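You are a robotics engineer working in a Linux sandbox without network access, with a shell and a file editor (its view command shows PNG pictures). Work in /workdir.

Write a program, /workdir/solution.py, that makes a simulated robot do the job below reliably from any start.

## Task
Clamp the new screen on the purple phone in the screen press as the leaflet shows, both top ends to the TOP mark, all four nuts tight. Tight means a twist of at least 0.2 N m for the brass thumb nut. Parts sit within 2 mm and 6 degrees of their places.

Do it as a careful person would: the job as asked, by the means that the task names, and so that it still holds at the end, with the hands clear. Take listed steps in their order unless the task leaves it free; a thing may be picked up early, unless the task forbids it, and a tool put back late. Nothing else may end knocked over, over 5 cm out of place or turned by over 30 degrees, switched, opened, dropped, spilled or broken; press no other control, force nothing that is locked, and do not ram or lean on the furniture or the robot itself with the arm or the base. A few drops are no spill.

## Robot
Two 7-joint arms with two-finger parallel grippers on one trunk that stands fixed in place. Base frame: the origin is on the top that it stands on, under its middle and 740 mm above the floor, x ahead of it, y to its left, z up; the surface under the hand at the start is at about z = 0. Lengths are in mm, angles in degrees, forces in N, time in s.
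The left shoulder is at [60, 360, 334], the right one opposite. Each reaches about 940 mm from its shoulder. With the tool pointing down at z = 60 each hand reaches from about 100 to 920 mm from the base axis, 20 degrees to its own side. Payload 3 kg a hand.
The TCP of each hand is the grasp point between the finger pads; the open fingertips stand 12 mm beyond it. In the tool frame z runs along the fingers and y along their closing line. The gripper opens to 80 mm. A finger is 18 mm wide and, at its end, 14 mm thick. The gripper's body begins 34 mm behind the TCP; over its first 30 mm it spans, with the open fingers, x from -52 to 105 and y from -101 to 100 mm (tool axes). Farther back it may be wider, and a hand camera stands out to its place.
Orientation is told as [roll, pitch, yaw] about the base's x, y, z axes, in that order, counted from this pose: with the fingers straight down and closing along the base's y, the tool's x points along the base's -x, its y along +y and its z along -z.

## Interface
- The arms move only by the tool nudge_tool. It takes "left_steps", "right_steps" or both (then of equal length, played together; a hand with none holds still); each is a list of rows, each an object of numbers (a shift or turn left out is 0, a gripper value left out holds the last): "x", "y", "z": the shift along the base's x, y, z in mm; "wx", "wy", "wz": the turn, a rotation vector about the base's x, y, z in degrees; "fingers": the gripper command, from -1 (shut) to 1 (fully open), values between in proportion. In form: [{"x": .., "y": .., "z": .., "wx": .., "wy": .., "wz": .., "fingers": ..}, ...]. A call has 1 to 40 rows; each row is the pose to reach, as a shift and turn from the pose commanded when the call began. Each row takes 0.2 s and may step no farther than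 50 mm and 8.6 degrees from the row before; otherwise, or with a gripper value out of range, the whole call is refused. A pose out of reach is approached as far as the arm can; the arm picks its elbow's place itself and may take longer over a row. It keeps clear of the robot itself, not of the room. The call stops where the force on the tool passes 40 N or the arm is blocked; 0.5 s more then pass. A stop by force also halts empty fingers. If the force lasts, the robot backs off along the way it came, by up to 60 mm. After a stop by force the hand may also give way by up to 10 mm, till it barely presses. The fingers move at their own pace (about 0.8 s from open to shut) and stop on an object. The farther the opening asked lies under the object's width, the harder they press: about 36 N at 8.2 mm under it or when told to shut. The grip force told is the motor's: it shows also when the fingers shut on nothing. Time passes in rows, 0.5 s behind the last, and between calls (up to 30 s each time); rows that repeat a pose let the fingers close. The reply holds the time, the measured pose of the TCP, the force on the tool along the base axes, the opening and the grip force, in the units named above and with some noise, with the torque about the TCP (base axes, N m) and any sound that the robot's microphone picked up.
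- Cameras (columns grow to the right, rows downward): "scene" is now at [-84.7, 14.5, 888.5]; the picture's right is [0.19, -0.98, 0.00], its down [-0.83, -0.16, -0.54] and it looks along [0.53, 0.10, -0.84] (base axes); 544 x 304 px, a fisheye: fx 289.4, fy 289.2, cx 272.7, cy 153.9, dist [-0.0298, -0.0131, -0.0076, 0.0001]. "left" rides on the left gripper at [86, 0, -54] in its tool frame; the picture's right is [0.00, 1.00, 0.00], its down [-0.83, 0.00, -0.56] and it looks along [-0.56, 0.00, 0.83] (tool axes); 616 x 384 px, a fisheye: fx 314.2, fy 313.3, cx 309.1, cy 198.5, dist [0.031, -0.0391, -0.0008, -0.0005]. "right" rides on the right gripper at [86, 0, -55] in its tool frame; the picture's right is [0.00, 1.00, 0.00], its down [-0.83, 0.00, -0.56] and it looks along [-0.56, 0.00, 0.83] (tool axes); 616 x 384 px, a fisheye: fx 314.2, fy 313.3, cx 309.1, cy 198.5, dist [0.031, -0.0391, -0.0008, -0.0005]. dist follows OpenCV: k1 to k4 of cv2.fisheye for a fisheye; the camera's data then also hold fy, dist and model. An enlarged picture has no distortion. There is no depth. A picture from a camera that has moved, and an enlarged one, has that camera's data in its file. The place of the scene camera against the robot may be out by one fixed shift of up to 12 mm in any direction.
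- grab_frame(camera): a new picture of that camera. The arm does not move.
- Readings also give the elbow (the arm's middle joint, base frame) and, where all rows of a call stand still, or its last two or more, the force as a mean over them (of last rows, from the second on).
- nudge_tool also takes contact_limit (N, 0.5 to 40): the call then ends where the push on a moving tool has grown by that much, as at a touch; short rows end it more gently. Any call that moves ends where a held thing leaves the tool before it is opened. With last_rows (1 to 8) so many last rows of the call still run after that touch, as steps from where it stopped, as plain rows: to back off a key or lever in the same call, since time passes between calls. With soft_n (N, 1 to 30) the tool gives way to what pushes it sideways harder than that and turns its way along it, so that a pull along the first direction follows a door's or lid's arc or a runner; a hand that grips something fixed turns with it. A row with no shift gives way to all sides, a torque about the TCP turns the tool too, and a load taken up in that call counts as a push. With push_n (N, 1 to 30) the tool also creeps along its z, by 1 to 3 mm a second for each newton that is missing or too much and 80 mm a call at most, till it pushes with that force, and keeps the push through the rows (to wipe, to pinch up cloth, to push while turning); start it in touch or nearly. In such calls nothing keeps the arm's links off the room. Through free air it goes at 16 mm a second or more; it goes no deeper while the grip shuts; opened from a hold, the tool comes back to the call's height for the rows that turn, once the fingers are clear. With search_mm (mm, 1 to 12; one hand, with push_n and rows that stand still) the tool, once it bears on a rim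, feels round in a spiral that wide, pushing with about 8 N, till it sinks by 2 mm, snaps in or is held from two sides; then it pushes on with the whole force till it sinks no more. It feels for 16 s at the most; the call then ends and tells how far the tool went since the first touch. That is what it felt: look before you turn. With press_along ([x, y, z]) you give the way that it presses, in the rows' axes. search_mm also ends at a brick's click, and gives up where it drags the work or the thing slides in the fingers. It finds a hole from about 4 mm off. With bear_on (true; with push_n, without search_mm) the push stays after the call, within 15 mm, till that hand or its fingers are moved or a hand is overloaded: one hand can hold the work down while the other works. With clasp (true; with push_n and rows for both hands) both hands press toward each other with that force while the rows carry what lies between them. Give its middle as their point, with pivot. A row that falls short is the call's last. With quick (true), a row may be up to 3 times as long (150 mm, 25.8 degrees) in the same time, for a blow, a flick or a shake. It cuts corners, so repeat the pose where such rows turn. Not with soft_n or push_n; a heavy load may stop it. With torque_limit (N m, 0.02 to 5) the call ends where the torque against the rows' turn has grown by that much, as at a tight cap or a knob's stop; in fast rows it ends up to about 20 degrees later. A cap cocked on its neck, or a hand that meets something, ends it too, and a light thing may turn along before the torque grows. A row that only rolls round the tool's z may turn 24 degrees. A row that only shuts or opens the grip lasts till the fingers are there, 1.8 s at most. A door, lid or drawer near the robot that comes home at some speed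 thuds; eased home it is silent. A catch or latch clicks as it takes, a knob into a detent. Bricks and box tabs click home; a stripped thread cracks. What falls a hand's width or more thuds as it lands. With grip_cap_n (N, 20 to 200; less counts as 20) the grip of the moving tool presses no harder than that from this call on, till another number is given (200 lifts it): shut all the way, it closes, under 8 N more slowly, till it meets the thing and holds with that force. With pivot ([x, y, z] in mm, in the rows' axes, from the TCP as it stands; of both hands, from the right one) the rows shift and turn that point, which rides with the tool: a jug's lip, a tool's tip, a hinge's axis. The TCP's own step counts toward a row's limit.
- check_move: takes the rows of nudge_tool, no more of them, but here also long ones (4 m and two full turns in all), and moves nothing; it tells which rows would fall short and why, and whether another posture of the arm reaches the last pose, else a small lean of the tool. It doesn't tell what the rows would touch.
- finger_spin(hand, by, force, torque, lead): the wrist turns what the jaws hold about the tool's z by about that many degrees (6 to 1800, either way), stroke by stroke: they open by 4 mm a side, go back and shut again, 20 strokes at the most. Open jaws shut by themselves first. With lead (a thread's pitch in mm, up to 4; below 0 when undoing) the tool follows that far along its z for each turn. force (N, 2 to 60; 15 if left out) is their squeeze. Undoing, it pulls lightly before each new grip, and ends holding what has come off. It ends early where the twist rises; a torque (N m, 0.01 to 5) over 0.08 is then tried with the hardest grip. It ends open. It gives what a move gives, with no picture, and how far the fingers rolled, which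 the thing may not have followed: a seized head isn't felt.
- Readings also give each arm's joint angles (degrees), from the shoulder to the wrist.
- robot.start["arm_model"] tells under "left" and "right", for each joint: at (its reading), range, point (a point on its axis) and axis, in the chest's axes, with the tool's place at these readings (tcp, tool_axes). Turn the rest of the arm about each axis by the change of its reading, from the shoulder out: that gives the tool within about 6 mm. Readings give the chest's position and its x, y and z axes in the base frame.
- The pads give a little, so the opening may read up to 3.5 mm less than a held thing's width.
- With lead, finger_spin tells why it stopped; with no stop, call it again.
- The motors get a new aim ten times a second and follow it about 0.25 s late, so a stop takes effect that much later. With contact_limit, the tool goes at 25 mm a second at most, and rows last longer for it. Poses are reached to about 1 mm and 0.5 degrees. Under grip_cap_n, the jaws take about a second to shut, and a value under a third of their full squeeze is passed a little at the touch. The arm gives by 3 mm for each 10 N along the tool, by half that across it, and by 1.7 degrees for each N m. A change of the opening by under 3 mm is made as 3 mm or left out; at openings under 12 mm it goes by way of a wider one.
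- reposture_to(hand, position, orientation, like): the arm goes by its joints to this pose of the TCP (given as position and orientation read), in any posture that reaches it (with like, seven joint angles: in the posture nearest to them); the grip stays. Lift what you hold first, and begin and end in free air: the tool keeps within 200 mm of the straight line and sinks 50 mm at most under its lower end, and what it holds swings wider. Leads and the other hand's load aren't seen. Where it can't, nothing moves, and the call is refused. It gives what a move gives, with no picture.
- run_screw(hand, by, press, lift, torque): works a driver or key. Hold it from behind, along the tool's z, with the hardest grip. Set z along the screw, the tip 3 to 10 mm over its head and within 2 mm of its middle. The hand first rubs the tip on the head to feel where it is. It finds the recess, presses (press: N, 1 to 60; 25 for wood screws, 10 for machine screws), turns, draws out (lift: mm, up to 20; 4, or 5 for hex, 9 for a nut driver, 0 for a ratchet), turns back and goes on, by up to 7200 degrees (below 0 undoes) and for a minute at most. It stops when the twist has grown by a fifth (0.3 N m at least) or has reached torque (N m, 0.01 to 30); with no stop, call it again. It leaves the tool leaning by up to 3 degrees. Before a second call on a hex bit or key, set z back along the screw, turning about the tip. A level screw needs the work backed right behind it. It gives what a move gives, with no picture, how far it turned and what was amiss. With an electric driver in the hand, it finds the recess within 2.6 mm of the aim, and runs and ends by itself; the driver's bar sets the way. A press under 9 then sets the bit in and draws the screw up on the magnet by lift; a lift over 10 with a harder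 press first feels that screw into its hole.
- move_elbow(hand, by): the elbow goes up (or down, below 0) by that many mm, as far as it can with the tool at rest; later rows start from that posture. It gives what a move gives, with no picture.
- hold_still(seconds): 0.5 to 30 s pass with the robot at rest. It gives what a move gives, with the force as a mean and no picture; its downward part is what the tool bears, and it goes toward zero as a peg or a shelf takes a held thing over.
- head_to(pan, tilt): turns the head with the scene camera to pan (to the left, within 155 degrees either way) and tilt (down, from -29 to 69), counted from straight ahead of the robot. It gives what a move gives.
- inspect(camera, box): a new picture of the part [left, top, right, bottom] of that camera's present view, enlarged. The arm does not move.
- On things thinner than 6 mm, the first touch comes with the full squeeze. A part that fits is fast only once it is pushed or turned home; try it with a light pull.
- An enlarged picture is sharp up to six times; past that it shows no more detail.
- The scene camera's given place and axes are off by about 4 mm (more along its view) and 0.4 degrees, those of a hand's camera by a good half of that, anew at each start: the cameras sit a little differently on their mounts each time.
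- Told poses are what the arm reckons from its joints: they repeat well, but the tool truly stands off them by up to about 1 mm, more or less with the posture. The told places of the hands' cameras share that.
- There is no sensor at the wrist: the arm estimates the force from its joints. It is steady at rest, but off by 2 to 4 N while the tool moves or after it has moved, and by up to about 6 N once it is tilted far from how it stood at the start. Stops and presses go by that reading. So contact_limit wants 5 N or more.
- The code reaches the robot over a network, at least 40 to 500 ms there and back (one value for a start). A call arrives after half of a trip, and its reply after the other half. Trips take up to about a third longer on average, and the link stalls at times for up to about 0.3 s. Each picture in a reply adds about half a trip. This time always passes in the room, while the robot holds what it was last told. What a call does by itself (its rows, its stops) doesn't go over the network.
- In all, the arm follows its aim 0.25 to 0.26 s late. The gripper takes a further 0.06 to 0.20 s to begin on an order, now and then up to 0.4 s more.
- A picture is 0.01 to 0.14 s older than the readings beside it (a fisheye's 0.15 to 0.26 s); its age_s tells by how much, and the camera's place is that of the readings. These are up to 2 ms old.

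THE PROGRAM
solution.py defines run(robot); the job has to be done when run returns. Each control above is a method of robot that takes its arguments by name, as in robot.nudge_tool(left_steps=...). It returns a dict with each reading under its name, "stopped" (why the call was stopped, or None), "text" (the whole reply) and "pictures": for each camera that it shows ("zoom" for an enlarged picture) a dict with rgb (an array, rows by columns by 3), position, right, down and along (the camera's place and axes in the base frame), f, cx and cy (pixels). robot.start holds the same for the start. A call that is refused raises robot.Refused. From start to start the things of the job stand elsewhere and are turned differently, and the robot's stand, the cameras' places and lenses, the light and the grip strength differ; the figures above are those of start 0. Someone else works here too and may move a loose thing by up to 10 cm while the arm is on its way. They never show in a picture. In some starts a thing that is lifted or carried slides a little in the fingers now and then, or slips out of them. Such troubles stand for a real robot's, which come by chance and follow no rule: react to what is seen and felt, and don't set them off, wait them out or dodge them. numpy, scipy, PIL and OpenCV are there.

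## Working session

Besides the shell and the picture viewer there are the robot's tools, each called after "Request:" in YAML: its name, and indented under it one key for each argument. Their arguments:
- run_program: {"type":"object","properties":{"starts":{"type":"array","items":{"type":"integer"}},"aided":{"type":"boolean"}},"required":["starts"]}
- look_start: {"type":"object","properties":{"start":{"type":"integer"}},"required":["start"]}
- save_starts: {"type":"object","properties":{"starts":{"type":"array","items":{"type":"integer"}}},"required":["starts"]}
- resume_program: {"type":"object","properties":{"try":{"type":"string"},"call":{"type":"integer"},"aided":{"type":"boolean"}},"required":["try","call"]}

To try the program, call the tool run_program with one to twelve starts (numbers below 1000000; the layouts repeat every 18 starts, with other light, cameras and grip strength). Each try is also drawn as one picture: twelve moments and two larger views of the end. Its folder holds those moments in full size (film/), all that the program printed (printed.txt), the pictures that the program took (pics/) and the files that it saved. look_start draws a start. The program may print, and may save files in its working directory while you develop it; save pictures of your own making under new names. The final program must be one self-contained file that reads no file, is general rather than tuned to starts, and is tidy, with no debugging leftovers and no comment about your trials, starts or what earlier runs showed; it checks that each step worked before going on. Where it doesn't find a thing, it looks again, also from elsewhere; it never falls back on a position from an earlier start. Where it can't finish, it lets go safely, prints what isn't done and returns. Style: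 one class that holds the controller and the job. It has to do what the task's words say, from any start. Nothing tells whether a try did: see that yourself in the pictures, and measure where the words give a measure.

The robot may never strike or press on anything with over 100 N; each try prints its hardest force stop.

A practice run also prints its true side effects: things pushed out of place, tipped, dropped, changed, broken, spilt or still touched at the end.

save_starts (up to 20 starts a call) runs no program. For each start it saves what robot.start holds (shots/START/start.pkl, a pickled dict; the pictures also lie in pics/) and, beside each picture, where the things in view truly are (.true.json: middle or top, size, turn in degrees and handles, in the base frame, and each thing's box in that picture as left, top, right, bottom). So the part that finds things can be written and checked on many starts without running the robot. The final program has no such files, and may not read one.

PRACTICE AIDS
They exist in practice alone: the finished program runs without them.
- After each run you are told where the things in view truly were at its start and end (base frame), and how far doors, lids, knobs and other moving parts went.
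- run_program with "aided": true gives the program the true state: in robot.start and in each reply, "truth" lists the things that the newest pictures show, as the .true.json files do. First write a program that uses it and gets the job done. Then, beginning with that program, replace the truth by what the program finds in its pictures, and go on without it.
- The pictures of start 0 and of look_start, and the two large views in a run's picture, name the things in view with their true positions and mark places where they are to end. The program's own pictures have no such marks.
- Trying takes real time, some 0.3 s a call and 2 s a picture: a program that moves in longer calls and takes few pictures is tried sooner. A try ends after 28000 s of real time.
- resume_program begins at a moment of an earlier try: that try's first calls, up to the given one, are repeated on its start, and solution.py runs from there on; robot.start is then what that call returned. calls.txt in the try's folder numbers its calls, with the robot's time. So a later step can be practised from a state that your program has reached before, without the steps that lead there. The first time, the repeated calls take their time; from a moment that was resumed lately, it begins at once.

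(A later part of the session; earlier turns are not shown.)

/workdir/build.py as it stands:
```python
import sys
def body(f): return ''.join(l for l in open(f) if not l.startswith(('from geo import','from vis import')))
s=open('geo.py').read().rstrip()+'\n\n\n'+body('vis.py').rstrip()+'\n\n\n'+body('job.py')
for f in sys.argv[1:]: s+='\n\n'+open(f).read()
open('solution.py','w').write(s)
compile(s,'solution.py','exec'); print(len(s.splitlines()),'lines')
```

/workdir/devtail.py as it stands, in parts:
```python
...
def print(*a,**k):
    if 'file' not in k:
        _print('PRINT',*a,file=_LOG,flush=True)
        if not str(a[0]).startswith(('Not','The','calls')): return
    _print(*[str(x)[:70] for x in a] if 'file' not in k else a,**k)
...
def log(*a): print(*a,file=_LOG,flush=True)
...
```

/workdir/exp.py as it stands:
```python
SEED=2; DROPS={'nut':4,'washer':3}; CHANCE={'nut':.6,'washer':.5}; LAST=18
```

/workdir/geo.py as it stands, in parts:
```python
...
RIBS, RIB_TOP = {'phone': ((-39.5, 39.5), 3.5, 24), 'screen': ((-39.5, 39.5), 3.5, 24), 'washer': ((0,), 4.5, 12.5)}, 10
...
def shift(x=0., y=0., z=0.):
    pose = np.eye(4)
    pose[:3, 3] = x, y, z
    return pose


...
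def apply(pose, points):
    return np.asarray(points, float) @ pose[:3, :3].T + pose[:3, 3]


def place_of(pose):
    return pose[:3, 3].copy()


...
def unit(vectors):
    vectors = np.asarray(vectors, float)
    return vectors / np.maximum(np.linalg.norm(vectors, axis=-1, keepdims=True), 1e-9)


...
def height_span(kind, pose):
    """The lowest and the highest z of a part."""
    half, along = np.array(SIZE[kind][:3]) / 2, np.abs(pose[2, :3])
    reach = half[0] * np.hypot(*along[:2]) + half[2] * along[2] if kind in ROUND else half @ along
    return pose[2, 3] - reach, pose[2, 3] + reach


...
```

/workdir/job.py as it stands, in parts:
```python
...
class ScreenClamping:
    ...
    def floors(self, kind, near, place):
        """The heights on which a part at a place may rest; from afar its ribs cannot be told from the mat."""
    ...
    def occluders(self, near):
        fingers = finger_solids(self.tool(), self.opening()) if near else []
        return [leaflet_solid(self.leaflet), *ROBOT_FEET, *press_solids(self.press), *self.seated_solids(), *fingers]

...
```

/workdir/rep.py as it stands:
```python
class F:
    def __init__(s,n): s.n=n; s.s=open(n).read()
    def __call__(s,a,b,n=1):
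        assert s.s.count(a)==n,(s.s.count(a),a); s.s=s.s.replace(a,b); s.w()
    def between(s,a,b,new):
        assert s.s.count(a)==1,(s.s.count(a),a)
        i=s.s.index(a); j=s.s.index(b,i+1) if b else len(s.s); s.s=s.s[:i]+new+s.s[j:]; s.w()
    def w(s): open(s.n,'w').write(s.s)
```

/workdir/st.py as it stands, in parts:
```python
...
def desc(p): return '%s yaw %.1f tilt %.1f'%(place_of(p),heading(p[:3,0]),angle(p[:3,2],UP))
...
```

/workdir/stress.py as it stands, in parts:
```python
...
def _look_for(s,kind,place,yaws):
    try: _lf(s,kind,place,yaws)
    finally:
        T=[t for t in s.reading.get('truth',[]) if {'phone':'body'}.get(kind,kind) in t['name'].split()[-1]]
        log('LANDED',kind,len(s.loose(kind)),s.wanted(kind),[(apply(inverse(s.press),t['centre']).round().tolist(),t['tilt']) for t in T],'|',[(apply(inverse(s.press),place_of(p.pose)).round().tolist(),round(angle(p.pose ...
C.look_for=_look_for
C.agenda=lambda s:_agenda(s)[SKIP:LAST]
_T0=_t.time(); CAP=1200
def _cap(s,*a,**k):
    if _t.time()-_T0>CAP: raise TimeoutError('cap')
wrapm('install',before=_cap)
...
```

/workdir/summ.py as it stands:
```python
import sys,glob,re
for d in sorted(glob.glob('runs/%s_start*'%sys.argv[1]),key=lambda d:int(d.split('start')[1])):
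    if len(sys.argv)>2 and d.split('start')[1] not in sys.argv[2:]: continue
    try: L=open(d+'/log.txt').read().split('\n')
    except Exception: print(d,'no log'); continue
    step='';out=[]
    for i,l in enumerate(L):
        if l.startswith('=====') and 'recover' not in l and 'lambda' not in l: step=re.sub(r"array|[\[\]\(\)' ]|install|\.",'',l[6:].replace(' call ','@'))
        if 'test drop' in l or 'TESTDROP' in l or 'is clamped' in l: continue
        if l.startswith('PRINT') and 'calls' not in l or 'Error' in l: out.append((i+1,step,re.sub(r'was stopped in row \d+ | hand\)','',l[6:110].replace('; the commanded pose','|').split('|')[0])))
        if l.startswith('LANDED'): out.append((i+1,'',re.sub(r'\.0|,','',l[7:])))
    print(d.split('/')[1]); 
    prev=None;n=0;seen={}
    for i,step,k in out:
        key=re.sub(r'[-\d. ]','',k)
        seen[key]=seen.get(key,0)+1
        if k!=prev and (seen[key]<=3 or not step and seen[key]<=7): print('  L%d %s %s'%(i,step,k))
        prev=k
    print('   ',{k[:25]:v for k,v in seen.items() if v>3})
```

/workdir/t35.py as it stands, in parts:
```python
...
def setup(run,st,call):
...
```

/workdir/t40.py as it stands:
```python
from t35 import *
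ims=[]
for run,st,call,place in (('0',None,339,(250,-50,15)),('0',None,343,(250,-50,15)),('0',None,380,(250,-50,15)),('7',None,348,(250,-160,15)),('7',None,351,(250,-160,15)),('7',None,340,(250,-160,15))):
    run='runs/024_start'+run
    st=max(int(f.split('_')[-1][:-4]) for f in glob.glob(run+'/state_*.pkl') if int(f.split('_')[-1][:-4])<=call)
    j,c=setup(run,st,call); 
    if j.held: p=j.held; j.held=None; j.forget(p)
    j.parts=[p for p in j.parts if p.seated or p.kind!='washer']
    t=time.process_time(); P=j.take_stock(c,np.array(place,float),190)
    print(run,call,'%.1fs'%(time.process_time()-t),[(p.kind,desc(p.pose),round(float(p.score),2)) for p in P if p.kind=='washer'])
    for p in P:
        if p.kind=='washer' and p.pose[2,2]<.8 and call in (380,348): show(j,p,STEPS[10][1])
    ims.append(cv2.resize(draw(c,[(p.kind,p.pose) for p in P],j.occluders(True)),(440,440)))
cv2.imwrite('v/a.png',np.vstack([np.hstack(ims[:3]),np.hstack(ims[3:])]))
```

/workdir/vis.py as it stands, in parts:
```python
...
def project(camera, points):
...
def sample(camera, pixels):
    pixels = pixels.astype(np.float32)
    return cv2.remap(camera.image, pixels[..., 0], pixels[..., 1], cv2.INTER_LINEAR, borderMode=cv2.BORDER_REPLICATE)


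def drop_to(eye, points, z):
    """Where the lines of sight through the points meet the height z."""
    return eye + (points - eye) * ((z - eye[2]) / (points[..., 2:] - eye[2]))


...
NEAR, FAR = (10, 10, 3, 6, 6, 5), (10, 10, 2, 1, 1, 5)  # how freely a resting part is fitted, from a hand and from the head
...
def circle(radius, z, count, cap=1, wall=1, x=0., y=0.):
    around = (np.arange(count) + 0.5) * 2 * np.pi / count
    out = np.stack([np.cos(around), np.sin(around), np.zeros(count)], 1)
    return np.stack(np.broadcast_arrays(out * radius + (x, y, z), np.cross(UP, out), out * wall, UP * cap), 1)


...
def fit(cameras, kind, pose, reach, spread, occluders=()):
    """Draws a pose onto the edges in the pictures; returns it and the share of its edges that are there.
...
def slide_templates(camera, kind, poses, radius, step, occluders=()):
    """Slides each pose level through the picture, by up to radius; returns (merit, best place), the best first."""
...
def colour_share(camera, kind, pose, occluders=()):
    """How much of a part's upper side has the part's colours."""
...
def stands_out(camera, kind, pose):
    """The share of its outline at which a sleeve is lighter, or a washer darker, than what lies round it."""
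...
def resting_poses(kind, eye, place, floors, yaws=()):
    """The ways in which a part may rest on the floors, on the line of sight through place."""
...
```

View /workdir/v/a.png

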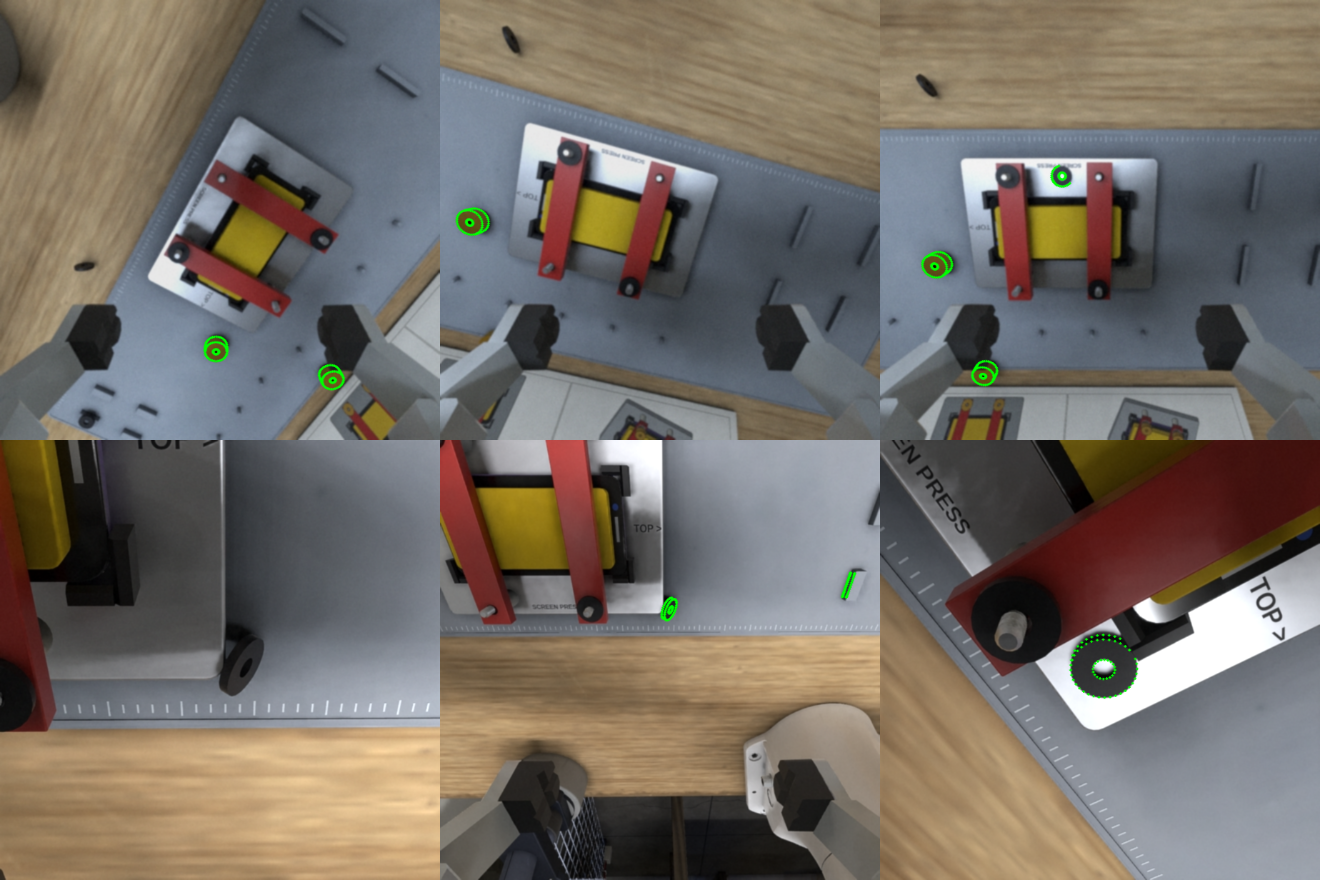

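```bash
cd /workdir && cat > t41.py <<'EOF'
from t35 import *
import vis
for run,call,place in (('0',339,(182,-134,9)),('0',343,(182,-134,9)),('0',380,(182,-134,9)),('7',348,(248,-165,12)),('7',351,(248,-165,12)),('7',351,(271,-320,12))):
    run='runs/024_start'+run; place=np.array(place,float)
    st=max(int(f.split('_')[-1][:-4]) for f in glob.glob(run+'/state_*.pkl') if int(f.split('_')[-1][:-4])<=call)
    j,c=setup(run,st,call); occ=j.occluders(True); eye=place_of(c.pose)
    for m,pose in slide_templates(c,'washer',resting_poses('washer',eye,place,j.floors('washer',True,place)),10,max(.6,.8*np.linalg.norm(eye-place)/c.focus[0]),occ)[:5]:
        p,s=fit([c],'washer',pose,2,NEAR,occ)
        ring=sample(c,project(c,apply(p,circle(7,0,24)[:,0]))[None])[0].mean(1)
        print(call,'%.2f'%m,desc(p),'axis',p[:3,2],'s %.2f out %.2f col %.2f'%(s,stands_out(c,'washer',p),colour_share(c,'washer',p,occ)),'face %.2f'%abs(unit(eye-place)@p[:3,2]),'dark %.2f'%(np.median(ring)/np.median(c.image)))
EOF
python t41.py
```

```text
339 0.79 [ 180.84 -133.97    9.22] yaw -59.8 tilt 93.4 axis [-0.52  0.85 -0.06] s 0.67 out 1.00 col 0.96 face 0.28 dark 0.30
339 0.79 [ 183.59 -127.79   19.12] yaw -59.9 tilt 94.4 axis [-0.52  0.85 -0.08] s 0.62 out 1.00 col 0.96 face 0.26 dark 0.30
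339 0.73 [ 179.9  -133.07    9.95] yaw 104.9 tilt 89.9 axis [-0.24  0.97  0.  ] s 0.50 out 0.81 col 1.00 face 0.45 dark 0.36
339 0.71 [ 179.89 -134.34    6.67] yaw -28.9 tilt 49.5 axis [ 0.63 -0.42  0.65] s 0.60 out 0.78 col 0.88 face 0.46 dark 0.37
339 0.70 [ 182.37 -126.91   20.14] yaw -74.9 tilt 91.4 axis [-0.24  0.97 -0.02] s 0.50 out 0.75 col 1.00 face 0.43 dark 0.37
343 0.81 [ 184.75 -125.95   19.43] yaw -59.8 tilt 93.3 axis [-0.51  0.86 -0.06] s 0.67 out 1.00 col 0.92 face 0.27 dark 0.30
343 0.79 [ 181.62 -132.34    9.05] yaw -60.0 tilt 92.5 axis [-0.51  0.86 -0.04] s 0.70 out 1.00 col 0.96 face 0.28 dark 0.31
343 0.74 [ 180.44 -131.26   10.46] yaw 104.5 tilt 85.6 axis [-0.22  0.97  0.08] s 0.49 out 0.72 col 0.96 face 0.50 dark 0.37
343 0.72 [ 182.9  -125.85   20.1 ] yaw 104.4 tilt 87.6 axis [-0.2   0.98  0.04] s 0.50 out 0.72 col 0.96 face 0.48 dark 0.35
343 0.71 [ 181.2 -130.2    9.7] yaw 119.2 tilt 62.8 axis [-0.48  0.75  0.46] s 0.53 out 0.62 col 0.96 face 0.65 dark 0.44
380 0.80 [ 184.97 -126.27   19.31] yaw -59.9 tilt 93.5 axis [-0.51  0.86 -0.06] s 0.67 out 1.00 col 0.96 face 0.27 dark 0.30
380 0.80 [ 181.84 -132.79    8.96] yaw -60.0 tilt 92.7 axis [-0.5   0.86 -0.05] s 0.69 out 1.00 col 0.92 face 0.29 dark 0.30
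380 0.74 [ 180.88 -131.9    10.03] yaw 104.5 tilt 88.5 axis [-0.22  0.98  0.03] s 0.48 out 0.81 col 0.92 face 0.47 dark 0.36
380 0.72 [ 182.98 -125.86   20.46] yaw -76.6 tilt 90.2 axis [-0.22  0.97 -0.  ] s 0.48 out 0.75 col 0.92 face 0.44 dark 0.37
380 0.70 [ 181.41 -131.58    8.85] yaw 119.0 tilt 67.3 axis [-0.5   0.78  0.39] s 0.53 out 0.66 col 0.96 face 0.61 dark 0.47
348 0.75 [ 257.78 -159.58   12.42] yaw 138.3 tilt 90.0 axis [0.03 1.   0.  ] s 0.61 out 0.34 col 1.00 face 0.05 dark 0.27
348 0.73 [ 249.54 -164.6    12.03] yaw -99.1 tilt 56.6 axis [-0.21 -0.81  0.55] s 0.95 out 0.88 col 1.00 face 0.34 dark 0.37
348 0.72 [ 263.11 -159.67   19.89] yaw -95.3 tilt 90.1 axis [ 0.02  1.   -0.  ] s 0.58 out 0.31 col 1.00 face 0.05 dark 0.32
348 0.71 [ 268.45 -160.04   24.64] yaw -90.4 tilt 91.0 axis [-0.01  1.   -0.02] s 0.57 out 0.19 col 1.00 face 0.02 dark 0.34
348 0.71 [ 250.83 -164.49   14.36] yaw -98.9 tilt 57.1 axis [-0.22 -0.81  0.54] s 0.93 out 0.88 col 1.00 face 0.33 dark 0.37
351 0.77 [ 261.99 -160.59   12.88] yaw 89.8 tilt 89.2 axis [-0.01  1.    0.01] s 0.90 out 0.62 col 1.00 face 0.04 dark 0.33
351 0.77 [ 258.79 -160.05   19.8 ] yaw 91.0 tilt 89.1 axis [0.06 1.   0.01] s 0.74 out 0.44 col 1.00 face 0.06 dark 0.26
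351 0.76 [ 259.05 -161.01   25.17] yaw 91.9 tilt 89.3 axis [-0.05  1.    0.01] s 0.76 out 0.66 col 1.00 face 0.02 dark 0.22
351 0.73 [ 249.43 -164.61   11.9 ] yaw -99.1 tilt 58.2 axis [-0.21 -0.82  0.53] s 0.88 out 0.91 col 1.00 face 0.41 dark 0.29
351 0.71 [ 251.83 -164.43   18.63] yaw -99.0 tilt 59.2 axis [-0.21 -0.83  0.51] s 0.83 out 0.94 col 1.00 face 0.39 dark 0.30
351 0.66 [ 271.04 -320.38   13.19] yaw -78.1 tilt 58.0 axis [ 0.01 -0.85  0.53] s 0.93 out 0.94 col 1.00 face 0.02 dark 0.44
351 0.66 [ 272.95 -315.85   20.1 ] yaw -78.1 tilt 57.8 axis [ 0.01 -0.85  0.53] s 0.96 out 0.97 col 1.00 face 0.02 dark 0.44
351 0.65 [ 273.12 -320.47   13.07] yaw -101.8 tilt 57.9 axis [-0.01 -0.85  0.53] s 0.94 out 0.94 col 1.00 face 0.02 dark 0.44
351 0.65 [ 274.35 -315.85   20.09] yaw -101.8 tilt 57.7 axis [-0.01 -0.85  0.53] s 0.96 out 0.94 col 1.00 face 0.02 dark 0.44
351 0.61 [ 268.34 -320.67   10.78] yaw -90.3 tilt 43.8 axis [ 0.02 -0.69  0.72] s 0.37 out 0.53 col 1.00 face 0.22 dark 0.48
```

```bash
cd /workdir && cat > e_i.py <<'EOF'
from rep import F
v=F('vis.py')
v("""            score *= min(1, 1.3 * stands_out(camera, kind, pose)) * min(1, score / 0.85) ** 2
""","""            doubt = (score / 0.85) ** 2 if kind == 'sleeve' else abs(unit(place_of(camera.pose - pose)) @ pose[:3, 2]) / 0.22
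            score *= min(1, 1.3 * stands_out(camera, kind, pose)) * min(1, doubt)
""")
v("""    return [shift(*drop_to(eye, place, floor - height_span(kind, pose)[0])) @ pose for floor in floors for pose in turns]
""","""    return [shift(*drop_to(eye, place, floor - height_span(kind, pose)[0])) @ pose
            for floor in floors for pose in turns if floor != RIB_TOP or pose[2, 2] > 0.9]
""")
EOF
python e_i.py; python t40.py
```

```text
runs/024_start0 339 3.9s [('washer', '[ 180.85 -133.97    9.21] yaw -58.5 tilt 86.6', 0.77)]
runs/024_start0 343 2.9s [('washer', '[ 181.62 -132.34    9.05] yaw -59.5 tilt 87.5', 0.8)]
runs/024_start0 380 2.9s [('washer', '[ 181.83 -132.79    8.97] yaw -59.8 tilt 87.3', 0.8), ('washer', '[262.05 -11.91  12.5 ] yaw 121.7 tilt 13.3', 0.94)]
     left stage 10.90 pick [ 185.18 -138.54   16.36] yaw -59.8 lean [36.31 21.11] put [417.24 136.31  19.75] yaw -60.0 lean [-8.94 -5.16] tilt 35 8.3s
     left stage 10.90 pick [ 185.18 -138.54   16.36] yaw -59.8 lean [36.31 21.11] put [ 281.57 -163.39   19.75] yaw -60.0 lean [-8.94 -5.16] tilt 35 8.3s
     done 8.3s
runs/024_start7 348 0.8s []
runs/024_start7 351 5.0s [('washer', '[ 249.42 -164.61   11.89] yaw -104.1 tilt 58.1', 0.98)]
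runs/024_start7 340 2.0s [('washer', '[ 264.33 -138.76   16.5 ] yaw 66.1 tilt 0.0', 1.03)]
```

```bash
cd /workdir && sed -i 's/^_T0=_t.time(); CAP=1200/CAP=1100/; s/if _t.time()-_T0>CAP/if _N["calls"]>CAP/' stress.py && sed -i "s/round(p.score,2)/round(float(p.score),2)/" stress.py && sed -i "s/re.sub(r'\\\\.0|,','',l\[7:\])/re.sub(r'\\\\.0(?!\\\\d)|,','',l[7:])/" summ.py && grep -n "LANDED" summ.py && echo "SEED=3; DROPS={'nut':5,'washer':1}; CHANCE={'nut':.65,'washer':.3}; LAST=18" > exp.py && python build.py devtail.py stress.py exp.py
```

```text
11:        if l.startswith('LANDED'): out.append((i+1,'',re.sub(r'\.0(?!\d)|,','',l[7:])))
1889 lines
```

Request:
run_program:
  starts: [0,1,2,4,6,7,10,17]
  aided: true

```text
start 0: the program ran to its end; ended at 1637 s after 961 calls; force stops 0; side effects: none; picture: runs/025_start0/film.png
truly, at the start (base frame, mm): purple phone body middle [273.0, 220.0, 14.0], turned -88.0 degrees; replacement screen middle [358.0, 220.0, 11.0], turned -92.0 degrees; yellow pressure pad middle [452.0, 258.0, 8.0], turned -113.0 degrees; red clamp bar middle [123.0, -22.0, 5.0], turned -178.0 degrees; red clamp bar middle [303.0, -220.0, 8.0], turned -88.0 degrees; white stop sleeve middle [487.0, 81.0, 14.0], turned -26.0 degrees; thick washer middle [268.0, -280.0, 12.0], turned -90.0 degrees; white stop sleeve middle [494.0, 129.0, 14.0], turned -91.0 degrees; thick washer middle [268.0, -325.0, 12.0], turned -90.0 degrees; white stop sleeve middle [470.0, 34.0, 14.0], turned 81.0 degrees; thick washer middle [328.0, -280.0, 12.0], turned -90.0 degrees; white stop sleeve middle [418.0, -2.0, 14.0], turned -176.0 degrees; thick washer middle [328.0, -325.0, 12.0], turned -90.0 degrees; brass thumb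 nut middle [355.0, -149.0, 11.0], turned 3.0 degrees; brass thumb nut middle [493.0, -113.0, 11.0], turned 77.0 degrees; brass thumb nut middle [383.0, -360.0, 9.0], turned 103.0 degrees
truly, at the end (base frame, mm): purple phone body middle [313.0, -15.0, 21.0], turned -90.0 degrees; replacement screen middle [313.0, -15.0, 26.0], turned -90.0 degrees; yellow pressure pad middle [313.0, -15.0, 32.0], turned -90.0 degrees; red clamp bar middle [313.0, 23.0, 42.0], turned -90.0 degrees; red clamp bar middle [314.0, -53.0, 42.0], turned -91.0 degrees; white stop sleeve middle [262.0, 23.0, 26.0], turned -8.0 degrees; thick washer middle [365.0, -54.0, 49.0], turned -101.0 degrees; white stop sleeve middle [365.0, -53.0, 26.0], turned -78.0 degrees; white stop sleeve middle [365.0, 23.0, 26.0], turned 66.0 degrees; thick washer middle [261.0, -53.0, 49.0], turned -88.0 degrees; white stop sleeve middle [261.0, -53.0, 26.0], turned 176.0 degrees; thick washer middle [366.0, 23.0, 49.0], turned -86.0 degrees; brass thumb nut middle [261.0, -53.0, 63.0], turned 66.0 degrees; brass thumb nut middle [261.0, 23.0, 64.0], turned -22.0 degrees; brass thumb nut middle [365.0, 23.0, 63.0], turned 172.0 degrees; brass thumb nut middle [365.0, -53.0, 63.0], turned 126.0 degrees
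The screen is clamped and all four nuts are tight.
calls {'calls': 961, 'pics': 186} cpu 422 real 3673

start 1: the program ran to its end; ended at 1346 s after 774 calls; force stops 1, the hardest at 40 N; side effects: none; picture: runs/025_start1/film.png
truly, at the start (base frame, mm): purple phone body middle [223.0, 170.0, 14.0], turned -88.0 degrees; replacement screen middle [308.0, 170.0, 11.0], turned -92.0 degrees; yellow pressure pad middle [424.0, 240.0, 8.0], turned -146.0 degrees; red clamp bar middle [220.0, -206.0, 8.0], turned -104.0 degrees; red clamp bar middle [253.0, -270.0, 8.0], turned -88.0 degrees; white stop sleeve middle [427.0, -1.0, 14.0], turned 175.0 degrees; thick washer middle [218.0, -330.0, 12.0], turned -90.0 degrees; white stop sleeve middle [428.0, -180.0, 14.0], turned -32.0 degrees; thick washer middle [218.0, -375.0, 12.0], turned -90.0 degrees; white stop sleeve middle [365.0, -71.0, 14.0], turned 89.0 degrees; thick washer middle [278.0, -330.0, 12.0], turned -90.0 degrees; white stop sleeve middle [444.0, 26.0, 14.0], turned 1.0 degrees; thick washer middle [278.0, -375.0, 12.0], turned -90.0 degrees; brass thumb nut middle [441.0, -257.0, 11.0], turned 58.0 degrees; brass thumb nut middle [377.0, -152.0, 11.0], turned 72.0 degrees; brass thumb nut middle [349.0, -307.0, 11.0], turned 10.0 degrees
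truly, at the end (base frame, mm): purple phone body middle [263.0, -65.0, 21.0], turned -90.0 degrees; replacement screen middle [263.0, -64.0, 26.0], turned -90.0 degrees; yellow pressure pad middle [264.0, -65.0, 32.0], turned -90.0 degrees; red clamp bar middle [264.0, -27.0, 42.0], turned -91.0 degrees; red clamp bar middle [263.0, -103.0, 42.0], turned -90.0 degrees; white stop sleeve middle [316.0, -27.0, 26.0], turned 157.0 degrees; white stop sleeve middle [212.0, -26.0, 26.0], turned -14.0 degrees; thick washer middle [316.0, -103.0, 49.0], turned -97.0 degrees; white stop sleeve middle [211.0, -103.0, 26.0], turned 76.0 degrees; thick washer middle [211.0, -102.0, 49.0], turned -81.0 degrees; white stop sleeve middle [315.0, -102.0, 26.0], turned -40.0 degrees; thick washer middle [315.0, -26.0, 49.0], turned -78.0 degrees; brass thumb nut middle [315.0, -27.0, 63.0], turned -68.0 degrees; brass thumb nut middle [211.0, -102.0, 63.0], turned 142.0 degrees; brass thumb nut middle [315.0, -103.0, 63.0], turned 68.0 degrees; brass thumb nut middle [211.0, -26.0, 64.0], turned 8.0 degrees
The screen is clamped and all four nuts are tight.
calls {'calls': 774, 'pics': 157} cpu 216 real 2914

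start 2: the program ran to its end; ended at 1165 s after 694 calls; force stops 0; side effects: none; picture: runs/025_start2/film.png
truly, at the start (base frame, mm): purple phone body middle [223.0, 270.0, 14.0], turned -88.0 degrees; replacement screen middle [308.0, 270.0, 11.0], turned -92.0 degrees; yellow pressure pad middle [423.0, 330.0, 8.0], turned 86.0 degrees; red clamp bar middle [253.0, -115.0, 8.0], turned -90.0 degrees; red clamp bar middle [134.0, -183.0, 7.0], turned -64.0 degrees; white stop sleeve middle [390.0, 23.0, 14.0], turned 180.0 degrees; thick washer middle [218.0, -230.0, 12.0], turned -90.0 degrees; white stop sleeve middle [442.0, 154.0, 14.0], turned 49.0 degrees; thick washer middle [218.0, -275.0, 12.0], turned -90.0 degrees; white stop sleeve middle [382.0, 78.0, 14.0], turned 132.0 degrees; thick washer middle [278.0, -230.0, 12.0], turned -90.0 degrees; white stop sleeve middle [468.0, 251.0, 7.0], turned -82.0 degrees; thick washer middle [278.0, -275.0, 12.0], turned -90.0 degrees; brass thumb nut middle [366.0, -103.0, 11.0], turned 48.0 degrees; brass thumb nut middle [440.0, -78.0, 11.0], turned -89.0 degrees; brass thumb nut middle [330.0, -269.0, 11.0], turned 160.0 degrees
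truly, at the end (base frame, mm): purple phone body middle [263.0, 35.0, 21.0], turned -90.0 degrees; replacement screen middle [263.0, 36.0, 26.0], turned -90.0 degrees; yellow pressure pad middle [263.0, 35.0, 32.0], turned 90.0 degrees; red clamp bar middle [263.0, -2.0, 42.0], turned -90.0 degrees; red clamp bar middle [263.0, 73.0, 42.0], turned -91.0 degrees; white stop sleeve middle [211.0, 74.0, 26.0], turned -121.0 degrees; thick washer middle [211.0, 73.0, 49.0], turned -86.0 degrees; white stop sleeve middle [211.0, -2.0, 26.0], turned 73.0 degrees; thick washer middle [314.0, -3.0, 49.0], turned -67.0 degrees; white stop sleeve middle [315.0, 73.0, 26.0], turned -172.0 degrees; thick washer middle [210.0, -2.0, 49.0], turned -110.0 degrees; white stop sleeve middle [314.0, -3.0, 26.0], turned -130.0 degrees; thick washer middle [315.0, 74.0, 49.0], turned -75.0 degrees; brass thumb nut middle [314.0, -3.0, 63.0], turned -174.0 degrees; brass thumb nut middle [315.0, 73.0, 63.0], turned -44.0 degrees; brass thumb nut middle [211.0, 74.0, 64.0], turned -173.0 degrees
The screen is clamped and all four nuts are tight.
calls {'calls': 694, 'pics': 142} cpu 230 real 2640

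start 4: the program ran to its end; ended at 1337 s after 913 calls; force stops 0; side effects: none; picture: runs/025_start4/film.png
truly, at the start (base frame, mm): purple phone body middle [223.0, 270.0, 14.0], turned -88.0 degrees; replacement screen middle [308.0, 270.0, 11.0], turned -92.0 degrees; yellow pressure pad middle [415.0, 356.0, 8.0], turned 54.0 degrees; red clamp bar middle [253.0, -115.0, 8.0], turned -90.0 degrees; red clamp bar middle [122.0, -193.0, 7.0], turned -103.0 degrees; white stop sleeve middle [418.0, 2.0, 14.0], turned 85.0 degrees; thick washer middle [218.0, -230.0, 12.0], turned -90.0 degrees; white stop sleeve middle [426.0, 53.0, 14.0], turned -54.0 degrees; thick washer middle [218.0, -275.0, 12.0], turned -90.0 degrees; white stop sleeve middle [390.0, -168.0, 14.0], turned -135.0 degrees; thick washer middle [278.0, -230.0, 12.0], turned -90.0 degrees; white stop sleeve middle [361.0, 179.0, 14.0], turned -123.0 degrees; thick washer middle [278.0, -275.0, 12.0], turned -90.0 degrees; brass thumb nut middle [350.0, -106.0, 11.0], turned 47.0 degrees; brass thumb nut middle [430.0, -80.0, 11.0], turned 165.0 degrees; brass thumb nut middle [438.0, -201.0, 11.0], turned -101.0 degrees
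truly, at the end (base frame, mm): purple phone body middle [263.0, 35.0, 21.0], turned -90.0 degrees; replacement screen middle [263.0, 35.0, 26.0], turned -90.0 degrees; yellow pressure pad middle [264.0, 36.0, 32.0], turned 89.0 degrees; red clamp bar middle [264.0, -4.0, 42.0], turned -90.0 degrees; red clamp bar middle [263.0, 73.0, 42.0], turned -90.0 degrees; white stop sleeve middle [315.0, 73.0, 26.0], turned 99.0 degrees; thick washer middle [316.0, 73.0, 49.0], turned -78.0 degrees; white stop sleeve middle [212.0, -3.0, 26.0], turned -30.0 degrees; thick washer middle [211.0, 73.0, 49.0], turned -99.0 degrees; white stop sleeve middle [315.0, -3.0, 26.0], turned -126.0 degrees; thick washer middle [212.0, -3.0, 49.0], turned -111.0 degrees; white stop sleeve middle [211.0, 73.0, 26.0], turned -133.0 degrees; thick washer middle [316.0, -3.0, 49.0], turned 66.0 degrees; brass thumb nut middle [211.0, -3.0, 63.0], turned 112.0 degrees; brass thumb nut middle [425.0, -192.0, 15.0], turned -150.0 degrees; brass thumb nut middle [225.0, -110.0, 15.0], turned -4.0 degrees
Not done: fit the nut (3)
calls {'calls': 913, 'pics': 159} cpu 267 real 3019

start 6: the program ran to its end; ended at 1534 s after 888 calls; force stops 2, the hardest at 40 N; side effects: none; picture: runs/025_start6/film.png
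truly, at the start (base frame, mm): purple phone body middle [273.0, 220.0, 14.0], turned -88.0 degrees; replacement screen middle [358.0, 220.0, 11.0], turned -92.0 degrees; yellow pressure pad middle [476.0, 292.0, 8.0], turned -21.0 degrees; red clamp bar middle [116.0, -109.0, 5.0], turned 177.0 degrees; red clamp bar middle [281.0, -190.0, 8.0], turned 115.0 degrees; white stop sleeve middle [482.0, 21.0, 14.0], turned -65.0 degrees; thick washer middle [268.0, -280.0, 12.0], turned -90.0 degrees; white stop sleeve middle [473.0, -46.0, 14.0], turned 31.0 degrees; thick washer middle [268.0, -325.0, 12.0], turned -90.0 degrees; white stop sleeve middle [354.0, 103.0, 14.0], turned 75.0 degrees; thick washer middle [328.0, -280.0, 12.0], turned -90.0 degrees; white stop sleeve middle [484.0, 121.0, 14.0], turned -97.0 degrees; thick washer middle [328.0, -325.0, 12.0], turned -90.0 degrees; brass thumb nut middle [494.0, 82.0, 11.0], turned -5.0 degrees; brass thumb nut middle [429.0, -131.0, 11.0], turned 15.0 degrees; brass thumb nut middle [457.0, -262.0, 11.0], turned -164.0 degrees
truly, at the end (base frame, mm): purple phone body middle [313.0, -14.0, 21.0], turned -90.0 degrees; replacement screen middle [313.0, -14.0, 26.0], turned -90.0 degrees; yellow pressure pad middle [313.0, -14.0, 32.0], turned -90.0 degrees; red clamp bar middle [314.0, 23.0, 42.0], turned 90.0 degrees; red clamp bar middle [314.0, -52.0, 42.0], turned 90.0 degrees; white stop sleeve middle [261.0, -52.0, 26.0], turned -82.0 degrees; thick washer middle [365.0, -52.0, 49.0], turned -156.0 degrees; white stop sleeve middle [365.0, 23.0, 26.0], turned 37.0 degrees; white stop sleeve middle [261.0, 23.0, 26.0], turned -37.0 degrees; white stop sleeve middle [365.0, -52.0, 26.0], turned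 -69.0 degrees; brass thumb nut middle [261.0, -53.0, 63.0], turned 67.0 degrees; brass thumb nut middle [365.0, -53.0, 64.0], turned 69.0 degrees; brass thumb nut middle [261.0, 23.0, 63.0], turned -83.0 degrees; brass thumb nut middle [365.0, 23.0, 63.0], turned 97.0 degrees; power bank leaflet middle [639.0, 381.0, 843.0], turned -90.0 degrees; keypad handset leaflet middle [639.0, -473.0, 843.0], turned -90.0 degrees
The screen is clamped and all four nuts are tight.
calls {'calls': 888, 'pics': 170} cpu 222 real 3272

start 7: the program ran to its end; ended at 1238 s after 730 calls; force stops 0; side effects: none; picture: runs/025_start7/film.png
truly, at the start (base frame, mm): purple phone body middle [273.0, 170.0, 14.0], turned -88.0 degrees; replacement screen middle [358.0, 170.0, 11.0], turned -92.0 degrees; yellow pressure pad middle [430.0, 266.0, 8.0], turned -89.0 degrees; red clamp bar middle [163.0, -197.0, 5.0], turned -136.0 degrees; red clamp bar middle [303.0, -270.0, 8.0], turned -88.0 degrees; white stop sleeve middle [439.0, -72.0, 14.0], turned -105.0 degrees; thick washer middle [268.0, -330.0, 12.0], turned -90.0 degrees; white stop sleeve middle [461.0, 63.0, 14.0], turned 118.0 degrees; thick washer middle [268.0, -375.0, 12.0], turned -90.0 degrees; white stop sleeve middle [406.0, -188.0, 14.0], turned -151.0 degrees; thick washer middle [328.0, -330.0, 12.0], turned -90.0 degrees; white stop sleeve middle [473.0, -176.0, 14.0], turned -114.0 degrees; thick washer middle [328.0, -375.0, 12.0], turned -90.0 degrees; brass thumb nut middle [486.0, -229.0, 11.0], turned -126.0 degrees; brass thumb nut middle [428.0, -267.0, 11.0], turned -90.0 degrees; brass thumb nut middle [502.0, -414.0, 8.0], turned 6.0 degrees
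truly, at the end (base frame, mm): purple phone body middle [313.0, -65.0, 21.0], turned -90.0 degrees; replacement screen middle [313.0, -65.0, 26.0], turned -90.0 degrees; yellow pressure pad middle [313.0, -65.0, 32.0], turned -90.0 degrees; red clamp bar middle [312.0, -27.0, 42.0], turned -90.0 degrees; red clamp bar middle [314.0, -103.0, 42.0], turned -90.0 degrees; white stop sleeve middle [365.0, -103.0, 26.0], turned 161.0 degrees; white stop sleeve middle [261.0, -27.0, 26.0], turned 127.0 degrees; white stop sleeve middle [365.0, -27.0, 26.0], turned -157.0 degrees; thick washer middle [261.0, -104.0, 49.0], turned -103.0 degrees; white stop sleeve middle [261.0, -103.0, 26.0], turned -114.0 degrees; thick washer middle [365.0, -104.0, 49.0], turned -85.0 degrees; brass thumb nut middle [261.0, -103.0, 63.0], turned -84.0 degrees; brass thumb nut middle [365.0, -103.0, 64.0], turned -37.0 degrees; brass thumb nut middle [261.0, -27.0, 64.0], turned -113.0 degrees; brass thumb nut middle [365.0, -27.0, 63.0], turned 68.0 degrees; power bank leaflet middle [639.0, 331.0, 843.0], turned -90.0 degrees
The screen is clamped and all four nuts are tight.
calls {'calls': 730, 'pics': 144} cpu 232 real 2745

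start 10: the program ran to its end; ended at 1616 s after 944 calls; force stops 0; side effects: none; picture: runs/025_start10/film.png
truly, at the start (base frame, mm): purple phone body middle [273.0, 220.0, 14.0], turned -88.0 degrees; replacement screen middle [358.0, 220.0, 11.0], turned -92.0 degrees; yellow pressure pad middle [485.0, 257.0, 8.0], turned 158.0 degrees; red clamp bar middle [303.0, -165.0, 8.0], turned -90.0 degrees; red clamp bar middle [303.0, -220.0, 8.0], turned -88.0 degrees; white stop sleeve middle [474.0, 13.0, 14.0], turned 114.0 degrees; thick washer middle [268.0, -280.0, 12.0], turned -90.0 degrees; white stop sleeve middle [434.0, 156.0, 14.0], turned -15.0 degrees; thick washer middle [268.0, -325.0, 12.0], turned -90.0 degrees; white stop sleeve middle [403.0, -128.0, 14.0], turned -113.0 degrees; thick washer middle [328.0, -280.0, 12.0], turned -90.0 degrees; white stop sleeve middle [412.0, 22.0, 14.0], turned -80.0 degrees; thick washer middle [328.0, -325.0, 12.0], turned -90.0 degrees; brass thumb nut middle [472.0, 68.0, 11.0], turned -31.0 degrees; brass thumb nut middle [443.0, -215.0, 11.0], turned 134.0 degrees; brass thumb nut middle [213.0, -314.0, 9.0], turned -137.0 degrees
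truly, at the end (base frame, mm): purple phone body middle [313.0, -15.0, 21.0], turned -90.0 degrees; replacement screen middle [313.0, -15.0, 26.0], turned -90.0 degrees; yellow pressure pad middle [313.0, -15.0, 32.0], turned 90.0 degrees; red clamp bar middle [313.0, -53.0, 42.0], turned -90.0 degrees; red clamp bar middle [313.0, 23.0, 42.0], turned -90.0 degrees; white stop sleeve middle [365.0, 23.0, 26.0], turned 112.0 degrees; thick washer middle [365.0, -53.0, 49.0], turned -21.0 degrees; white stop sleeve middle [261.0, -53.0, 26.0], turned -21.0 degrees; white stop sleeve middle [365.0, -53.0, 26.0], turned -113.0 degrees; thick washer middle [261.0, -53.0, 49.0], turned -97.0 degrees; white stop sleeve middle [262.0, 23.0, 26.0], turned -95.0 degrees; thick washer middle [365.0, 23.0, 49.0], turned -97.0 degrees; brass thumb nut middle [261.0, -53.0, 63.0], turned 68.0 degrees; brass thumb nut middle [365.0, 23.0, 63.0], turned 172.0 degrees; brass thumb nut middle [365.0, -53.0, 63.0], turned -68.0 degrees; brass thumb nut middle [261.0, 23.0, 64.0], turned -23.0 degrees
The screen is clamped and all four nuts are tight.
calls {'calls': 942, 'pics': 179} cpu 375 real 3793

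start 17: the program ran to its end; ended at 1650 s after 719 calls; force stops 1, the hardest at 40 N; side effects: none; picture: runs/025_start17/film.png
truly, at the start (base frame, mm): purple phone body middle [223.0, 270.0, 14.0], turned -88.0 degrees; replacement screen middle [308.0, 270.0, 11.0], turned -92.0 degrees; yellow pressure pad middle [393.0, 270.0, 8.0], turned -87.0 degrees; red clamp bar middle [203.0, -99.0, 8.0], turned 85.0 degrees; red clamp bar middle [121.0, 126.0, 5.0], turned 4.0 degrees; white stop sleeve middle [424.0, 86.0, 14.0], turned 155.0 degrees; thick washer middle [218.0, -230.0, 12.0], turned -90.0 degrees; white stop sleeve middle [368.0, -84.0, 14.0], turned 158.0 degrees; thick washer middle [218.0, -275.0, 12.0], turned -90.0 degrees; white stop sleeve middle [405.0, 190.0, 14.0], turned -14.0 degrees; thick washer middle [278.0, -230.0, 12.0], turned -90.0 degrees; white stop sleeve middle [367.0, -30.0, 14.0], turned -10.0 degrees; thick washer middle [278.0, -275.0, 12.0], turned -90.0 degrees; brass thumb nut middle [418.0, 5.0, 11.0], turned -29.0 degrees; brass thumb nut middle [315.0, -117.0, 11.0], turned -29.0 degrees; brass thumb nut middle [426.0, -244.0, 11.0], turned -161.0 degrees
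truly, at the end (base frame, mm): purple phone body middle [263.0, 35.0, 21.0], turned -90.0 degrees; replacement screen middle [263.0, 36.0, 26.0], turned -90.0 degrees; yellow pressure pad middle [263.0, 35.0, 32.0], turned -90.0 degrees; red clamp bar middle [263.0, 74.0, 42.0], turned 90.0 degrees; red clamp bar middle [264.0, -3.0, 42.0], turned 90.0 degrees; white stop sleeve middle [316.0, 74.0, 26.0], turned 140.0 degrees; thick washer middle [316.0, 73.0, 49.0], turned -85.0 degrees; white stop sleeve middle [315.0, -3.0, 26.0], turned -171.0 degrees; thick washer middle [195.0, -275.0, 5.0], turned -166.0 degrees; white stop sleeve middle [212.0, -2.0, 26.0], turned 26.0 degrees; thick washer middle [212.0, 73.0, 49.0], turned -83.0 degrees; white stop sleeve middle [211.0, 74.0, 26.0], turned -15.0 degrees; thick washer middle [212.0, -3.0, 49.0], turned -102.0 degrees; brass thumb nut middle [418.0, 5.0, 11.0], turned -29.0 degrees; brass thumb nut middle [315.0, -117.0, 11.0], turned -29.0 degrees; brass thumb nut middle [426.0, -244.0, 11.0], turned -161.0 degrees
Not done: fit the washer (1), fit the nut (4)
calls {'calls': 719, 'pics': 124} cpu 774 real 3472
```

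```bash
cd /workdir && cat > summ2.py <<'EOF'
import sys,glob,re
for d in sorted(glob.glob('runs/%s_start*'%sys.argv[1]),key=lambda d:int(d.split('start')[1])):
    if len(sys.argv)>2 and d.split('start')[1] not in sys.argv[2:]: continue
    L=open(d+'/log.txt').read().split('\n'); out=[]
    for i,l in enumerate(L):
        if 'test drop' in l or 'TESTDROP' in l or 'is clamped' in l: continue
        if l.startswith('=====') and 'recover' not in l and 'lambda' not in l: step=re.sub(r"array|[\[\]\(\)' ]|install|\.",'',l[7:].split('call')[0]); new=True
        k=None
        if l.startswith('PRINT') and 'calls' not in l or 'Error' in l: k=re.sub(r'was stopped in row \d+ | hand\)|the |-ish|ish ','',l[6:100].replace('; the commanded pose','|').split('|')[0])
        if l.startswith('LANDED'):
            _,kind,n,w,rest=l.split(' ',4); T,F=map(eval,rest.split(' | '))
            T=[t for t in T if not(abs(abs(t[0][0])-38)<2 and abs(abs(t[0][1])-52)<2) and (t[1] or abs(t[0][0])<100 and abs(t[0][1])<72)]
            k='LAND %s/%s %s'%(n,w,' '.join('%s t%d'%(str([int(v) for v in t[0]]).replace(' ',''),t[1]) for t in T))
        if l.startswith('PLAN True') and 'staging' in l: k='stage'+l.split()[4][0]
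        if k:
            out.append(('\n  '+step+': ' if new else '')+'L%d %s'%(i+1,k)); new=False
    print(d.split('/')[1],'; '.join(out))
EOF
python summ2.py 025 | cut -c1-1100
```

```text
025_start0 
  washer,38,-52: L445 LAND 4/4 ; 
  nut,38,-52: L595 nut is not where it was; L647 LAND 3/4 [44,138,-5] t180 [345,71,-7] t21; L701 LAND 4/4 [44,138,-5] t180 [345,71,-7] t21; L715 nut is not where it was; L770 LAND 3/4 [93,3,6] t0 [44,138,-5] t180 [345,71,-7] t21; 
  nut,-38,-52: L862 stager; L880 stager; L917 stager; L954 nut has moved; L963 stagel; L1027 LAND 1/2 ; L1068 LAND 2/2 [-109,-16,-5] t180; L1079 stager; L1102 nut is not where it was; L1109 stager; L1139 stagel; L1145 nut has moved; L1161 nut is not where it was; L1176 nut is not where it was; L1188 nut is not where it was; L1196 stagel
025_start1 
  pad,0,0: L164 pad is not seen to sit in its place; 
  sleeve,-38,52: L249 sleeve has moved; 
  sleeve,38,52: L327 sleeve is not where it was; L343 a move (right: held thing left tool; L352 LAND 1/1 ; 
  nut,-38,52: L690 LAND 3/3 ; L724 LAND 3/3 ; L753 LAND 3/3 ; L767 nut is not where it was; L817 LAND 2/3 [-5,109,-5] t180; L829 stager; L869 LAND 3/3 ; L884 nut is not where it was; 
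  nut,-38,-52: L935 DRAG nut [ 345.91 -147.25   17.06] yaw 94.4 tilt 90.1; L950 DRAG nut [ 356.45 -147.03   15.28] yaw 94.2 tilt 90.0; L970 stager
025_start2 
  sleeve,38,52: L265 stager; 
  nut,38,-52: L570 LAND 4/4 [86,-30,6] t0; L606 LAND 4/4 [112,-44,-6] t180; L661 LAND 4/4 [23,-134,-4] t90 [112,-44,-6] t180; L697 LAND 4/4 [23,-134,-4] t90 [112,-44,-6] t180; L735 LAND 4/4 [23,-134,-4] t90 [112,-44,-6] t180; 
  nut,-38,-52: L820 stagel; L852 stager; L870 stager; 
  nut,38,52: L922 DRAG nut [128.54  12.34  10.24] yaw -131.6 tilt 89.7; L934 DRAG nut [138.44  24.12   7.5 ] yaw 102.3 tilt 0.0
025_start4 
  pad,0,0: L194 pad is not seen to sit in its place; 
  sleeve,38,52: L359 sleeve has moved; L375 sleeve is not where it was; 
  bar,-38,0: L496 stagel; 
  washer,38,-52: L575 LAND 4/4 [116,-38,-12] t180; L616 washer is not to be seen in fingers; L619 stagel; 
  nut,38,-52: L795 LAND 4/4 [145,-38,-2] t90; L833 LAND 4/4 [145,-38,-2] t90; 
  nut,-38,52: L905 LAND 3/3 [-11,107,-6] t180 [145,-38,-2] t90; L927 stager; L935 a finger met something beside nut; L943 stager; L962 stager; L983 stager; L1013 there is no free way for left hand; L1021 there is no free way for left hand; L1029 there is no free way for left hand; L1037 there is no free way for left hand; L1045 there is no free way for left hand; L1053 there is no free way for left hand; L1061 there is no free way for left hand; L1069 there is no free way for left hand; L1077 there is no free way for left hand; L1085 there is no free way for left hand; L1093 there is no free way for left hand; L1101 there is no free way for left hand; L1109 there is no free way for left hand; L1117 there is no free way for left hand; L1125 there is no free way for left hand; L1133 there is no free way for left hand; L1141 there is no free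 way for left hand; L1149 there is no free way for left hand; L1157 there is no free way for left hand; L1165 there is no free way for left hand; L1173 there is no free way for left hand; L1181 there is no free way for left hand; L1189 there is no fr
025_start6 
  washer,38,52: L501 washer is not in fingers; L517 LAND 1/1 [258,-51,-4] t90; L522 stagel; L533 a move (left: arm was blocked (forearm on something outside); ; L537 a move (left: arm was blocked (forearm on something outside); t; L541 a move (left: arm was blocked (forearm on something outside); t; L545 a move (left: arm was blocked (forearm on something outside); t; L549 a move (left: arm was blocked (forearm on something outside); t; L553 a move (left: arm was blocked (forearm on something outside); t; L559 a move (left: arm was blocked; L563 a move (left: arm was blocked (forearm on something outside); t; L567 a move (left: arm was blocked; L571 a move (left: arm was blocked (forearm on something outside); t; L575 a move (left: arm was blocked; L617 washer is not where it was; L660 stagel; L707 washer is not in fingers; L740 LAND 1/1 [-144,101,-4] t90; L747 stagel; L798 washer is not in fingers; L821 LAND 1/1 ; 
  nut,-38,52: L950 LAND 3/3 ; 
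  nut,-38,-52: L1047 LAND 2/2 [-17,27,34] t146; L1072 nut is not where it was; L1088 nut is not where it was; L1143 LAND 2/2 [-17,27,34] t146 [37,-1,38] t0; L1189 LAND 2/2 [-17,27,34] t146 [32,-6,38] t0; L1240 LAND 2/2 [-17,27,34] t146 [16,-9,30] t22; 
  nut,38,52: L1344 nut is not seen to sit in its place; L1367 nut is not where it was; L1376 stagel
025_start7 
  washer,38,52: L519 LAND 1/1 ; L531 DRAG washer [ 346.03 -246.38    4.5 ] yaw 68.5 tilt 0.0; L532 there is no way to take washer; L544 washer has moved; L556 washer is not where it was; 
  nut,38,-52: L622 LAND 4/4 [141,14,-5] t180; 
  nut,-38,52: L696 LAND 3/3 [141,14,-5] t180 [31,78,-4] t40; L731 LAND 3/3 [141,14,-5] t180 [25,103,-5] t180; L765 LAND 3/3 [141,14,-5] t180 [25,103,-5] t180; 
  nut,-38,-52: L810 stager; L828 stager; 
  nut,38,52: L878 stager; L926 stagel
025_start10 
  washer,-38,52: L454 LAND 3/3 [87,11,0] t0; L466 DRAG washer [ 324.92 -101.35   15.41] yaw 79.8 tilt 12.2; L478 DRAG washer [ 320.58 -117.85    9.76] yaw -103.0 tilt 38.4; L489 DRAG washer [ 322.47 -116.51    8.44] yaw 86.2 tilt 34.1; 
  nut,38,-52: L615 a move (left: held thing left tool; L630 LAND 4/4 [299,-101,-8] t18; 
  nut,-38,52: L679 a move (left: held thing left tool; L690 LAND 3/3 [299,-101,-8] t18; 
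  nut,-38,-52: L757 LAND 2/2 [299,-101,-8] t18; L796 LAND 2/2 [299,-101,-8] t18; L812 nut is not where it was; L841 LAND 2/2 [299,-101,-8] t18; L856 nut is not where it was; L863 DRAG nut [261.99 -17.97  22.5 ] yaw -102.3 tilt 0.0; L874 stager; L914 LAND 2/2 [299,-101,-8] t18; L929 nut is not where it was; L968 LAND 2/2 [299,-101,-8] t18; L984 nut is not where it was; L992 stager; L1001 a move (right: held thing left tool; L1025 LAND 1/2 [299,-101,-8] t18; L1044 stagel; L1084 stagel; L1098 a move (left: arm was blocked; L1114 stagel; L1130 a move (left: arm was blocked (forearm on something outside); ; L1169 stager; 
  nut,38,52: L1273 stagel
025_start17 
  sleeve,38,-52: L165 sleeve has moved; L177 sleeve is not where it was; 
  washer,38,-52: L436 LAND 4/4 ; 
  washer,-38,-52: L530 a move (left: held thing left tool; L542 LAND 2/2 [310,-68,-11] t180; L641 DRAG washer [ 251.44 -147.47    4.5 ] yaw 63.9 tilt 0.0; L676 washer is not in fingers; L691 LAND 2/2 [310,-68,-11] t180; L708 stagel; 
  washer,38,52: L781 DRAG washer [ 194.42 -274.62    4.76] yaw 136.1 tilt 11.9; L782 there is no way to take washer; L790 DRAG washer [ 193.9  -274.54    5.78] yaw 134.1 tilt 11.6; L791 there is no way to take washer; L799 DRAG washer [ 194.16 -274.66    5.07] yaw 136.0 tilt 12.1; L800 there is no way to take washer; L808 DRAG washer [ 194.23 -274.74    4.82] yaw 137.0 tilt 12.1; L809 there is no way to take washer; L817 DRAG washer [ 194.22 -274.76    4.98] yaw 136.8 tilt 12.1; L818 there is no way to take washer; L826 DRAG washer [ 194.26 -274.55    4.93] yaw 135.1 tilt 11.8; L827 there is no way to take washer; L835 DRAG washer [ 194.21 -274.49    4.86] yaw 134.1 tilt 12.1; L836 there is no way to take washer; L844 DRAG washer [ 194.18 -274.59    4.91] yaw 135.3 tilt 12.0; L845 there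 is no way to take washer; L853 DRAG washer [ 194.23 -274.56    4.81] yaw 135.6 tilt 11.9; L854 there is no way to take washer; L862 DRAG washer [ 194.04 -274.47    5.81] yaw 133.7 tilt 11.6; L863 there is no way to take washer; L871 DRAG washer [ 194.38 -274.51    4.77] yaw 136.4 tilt 11.9; L872 there
```

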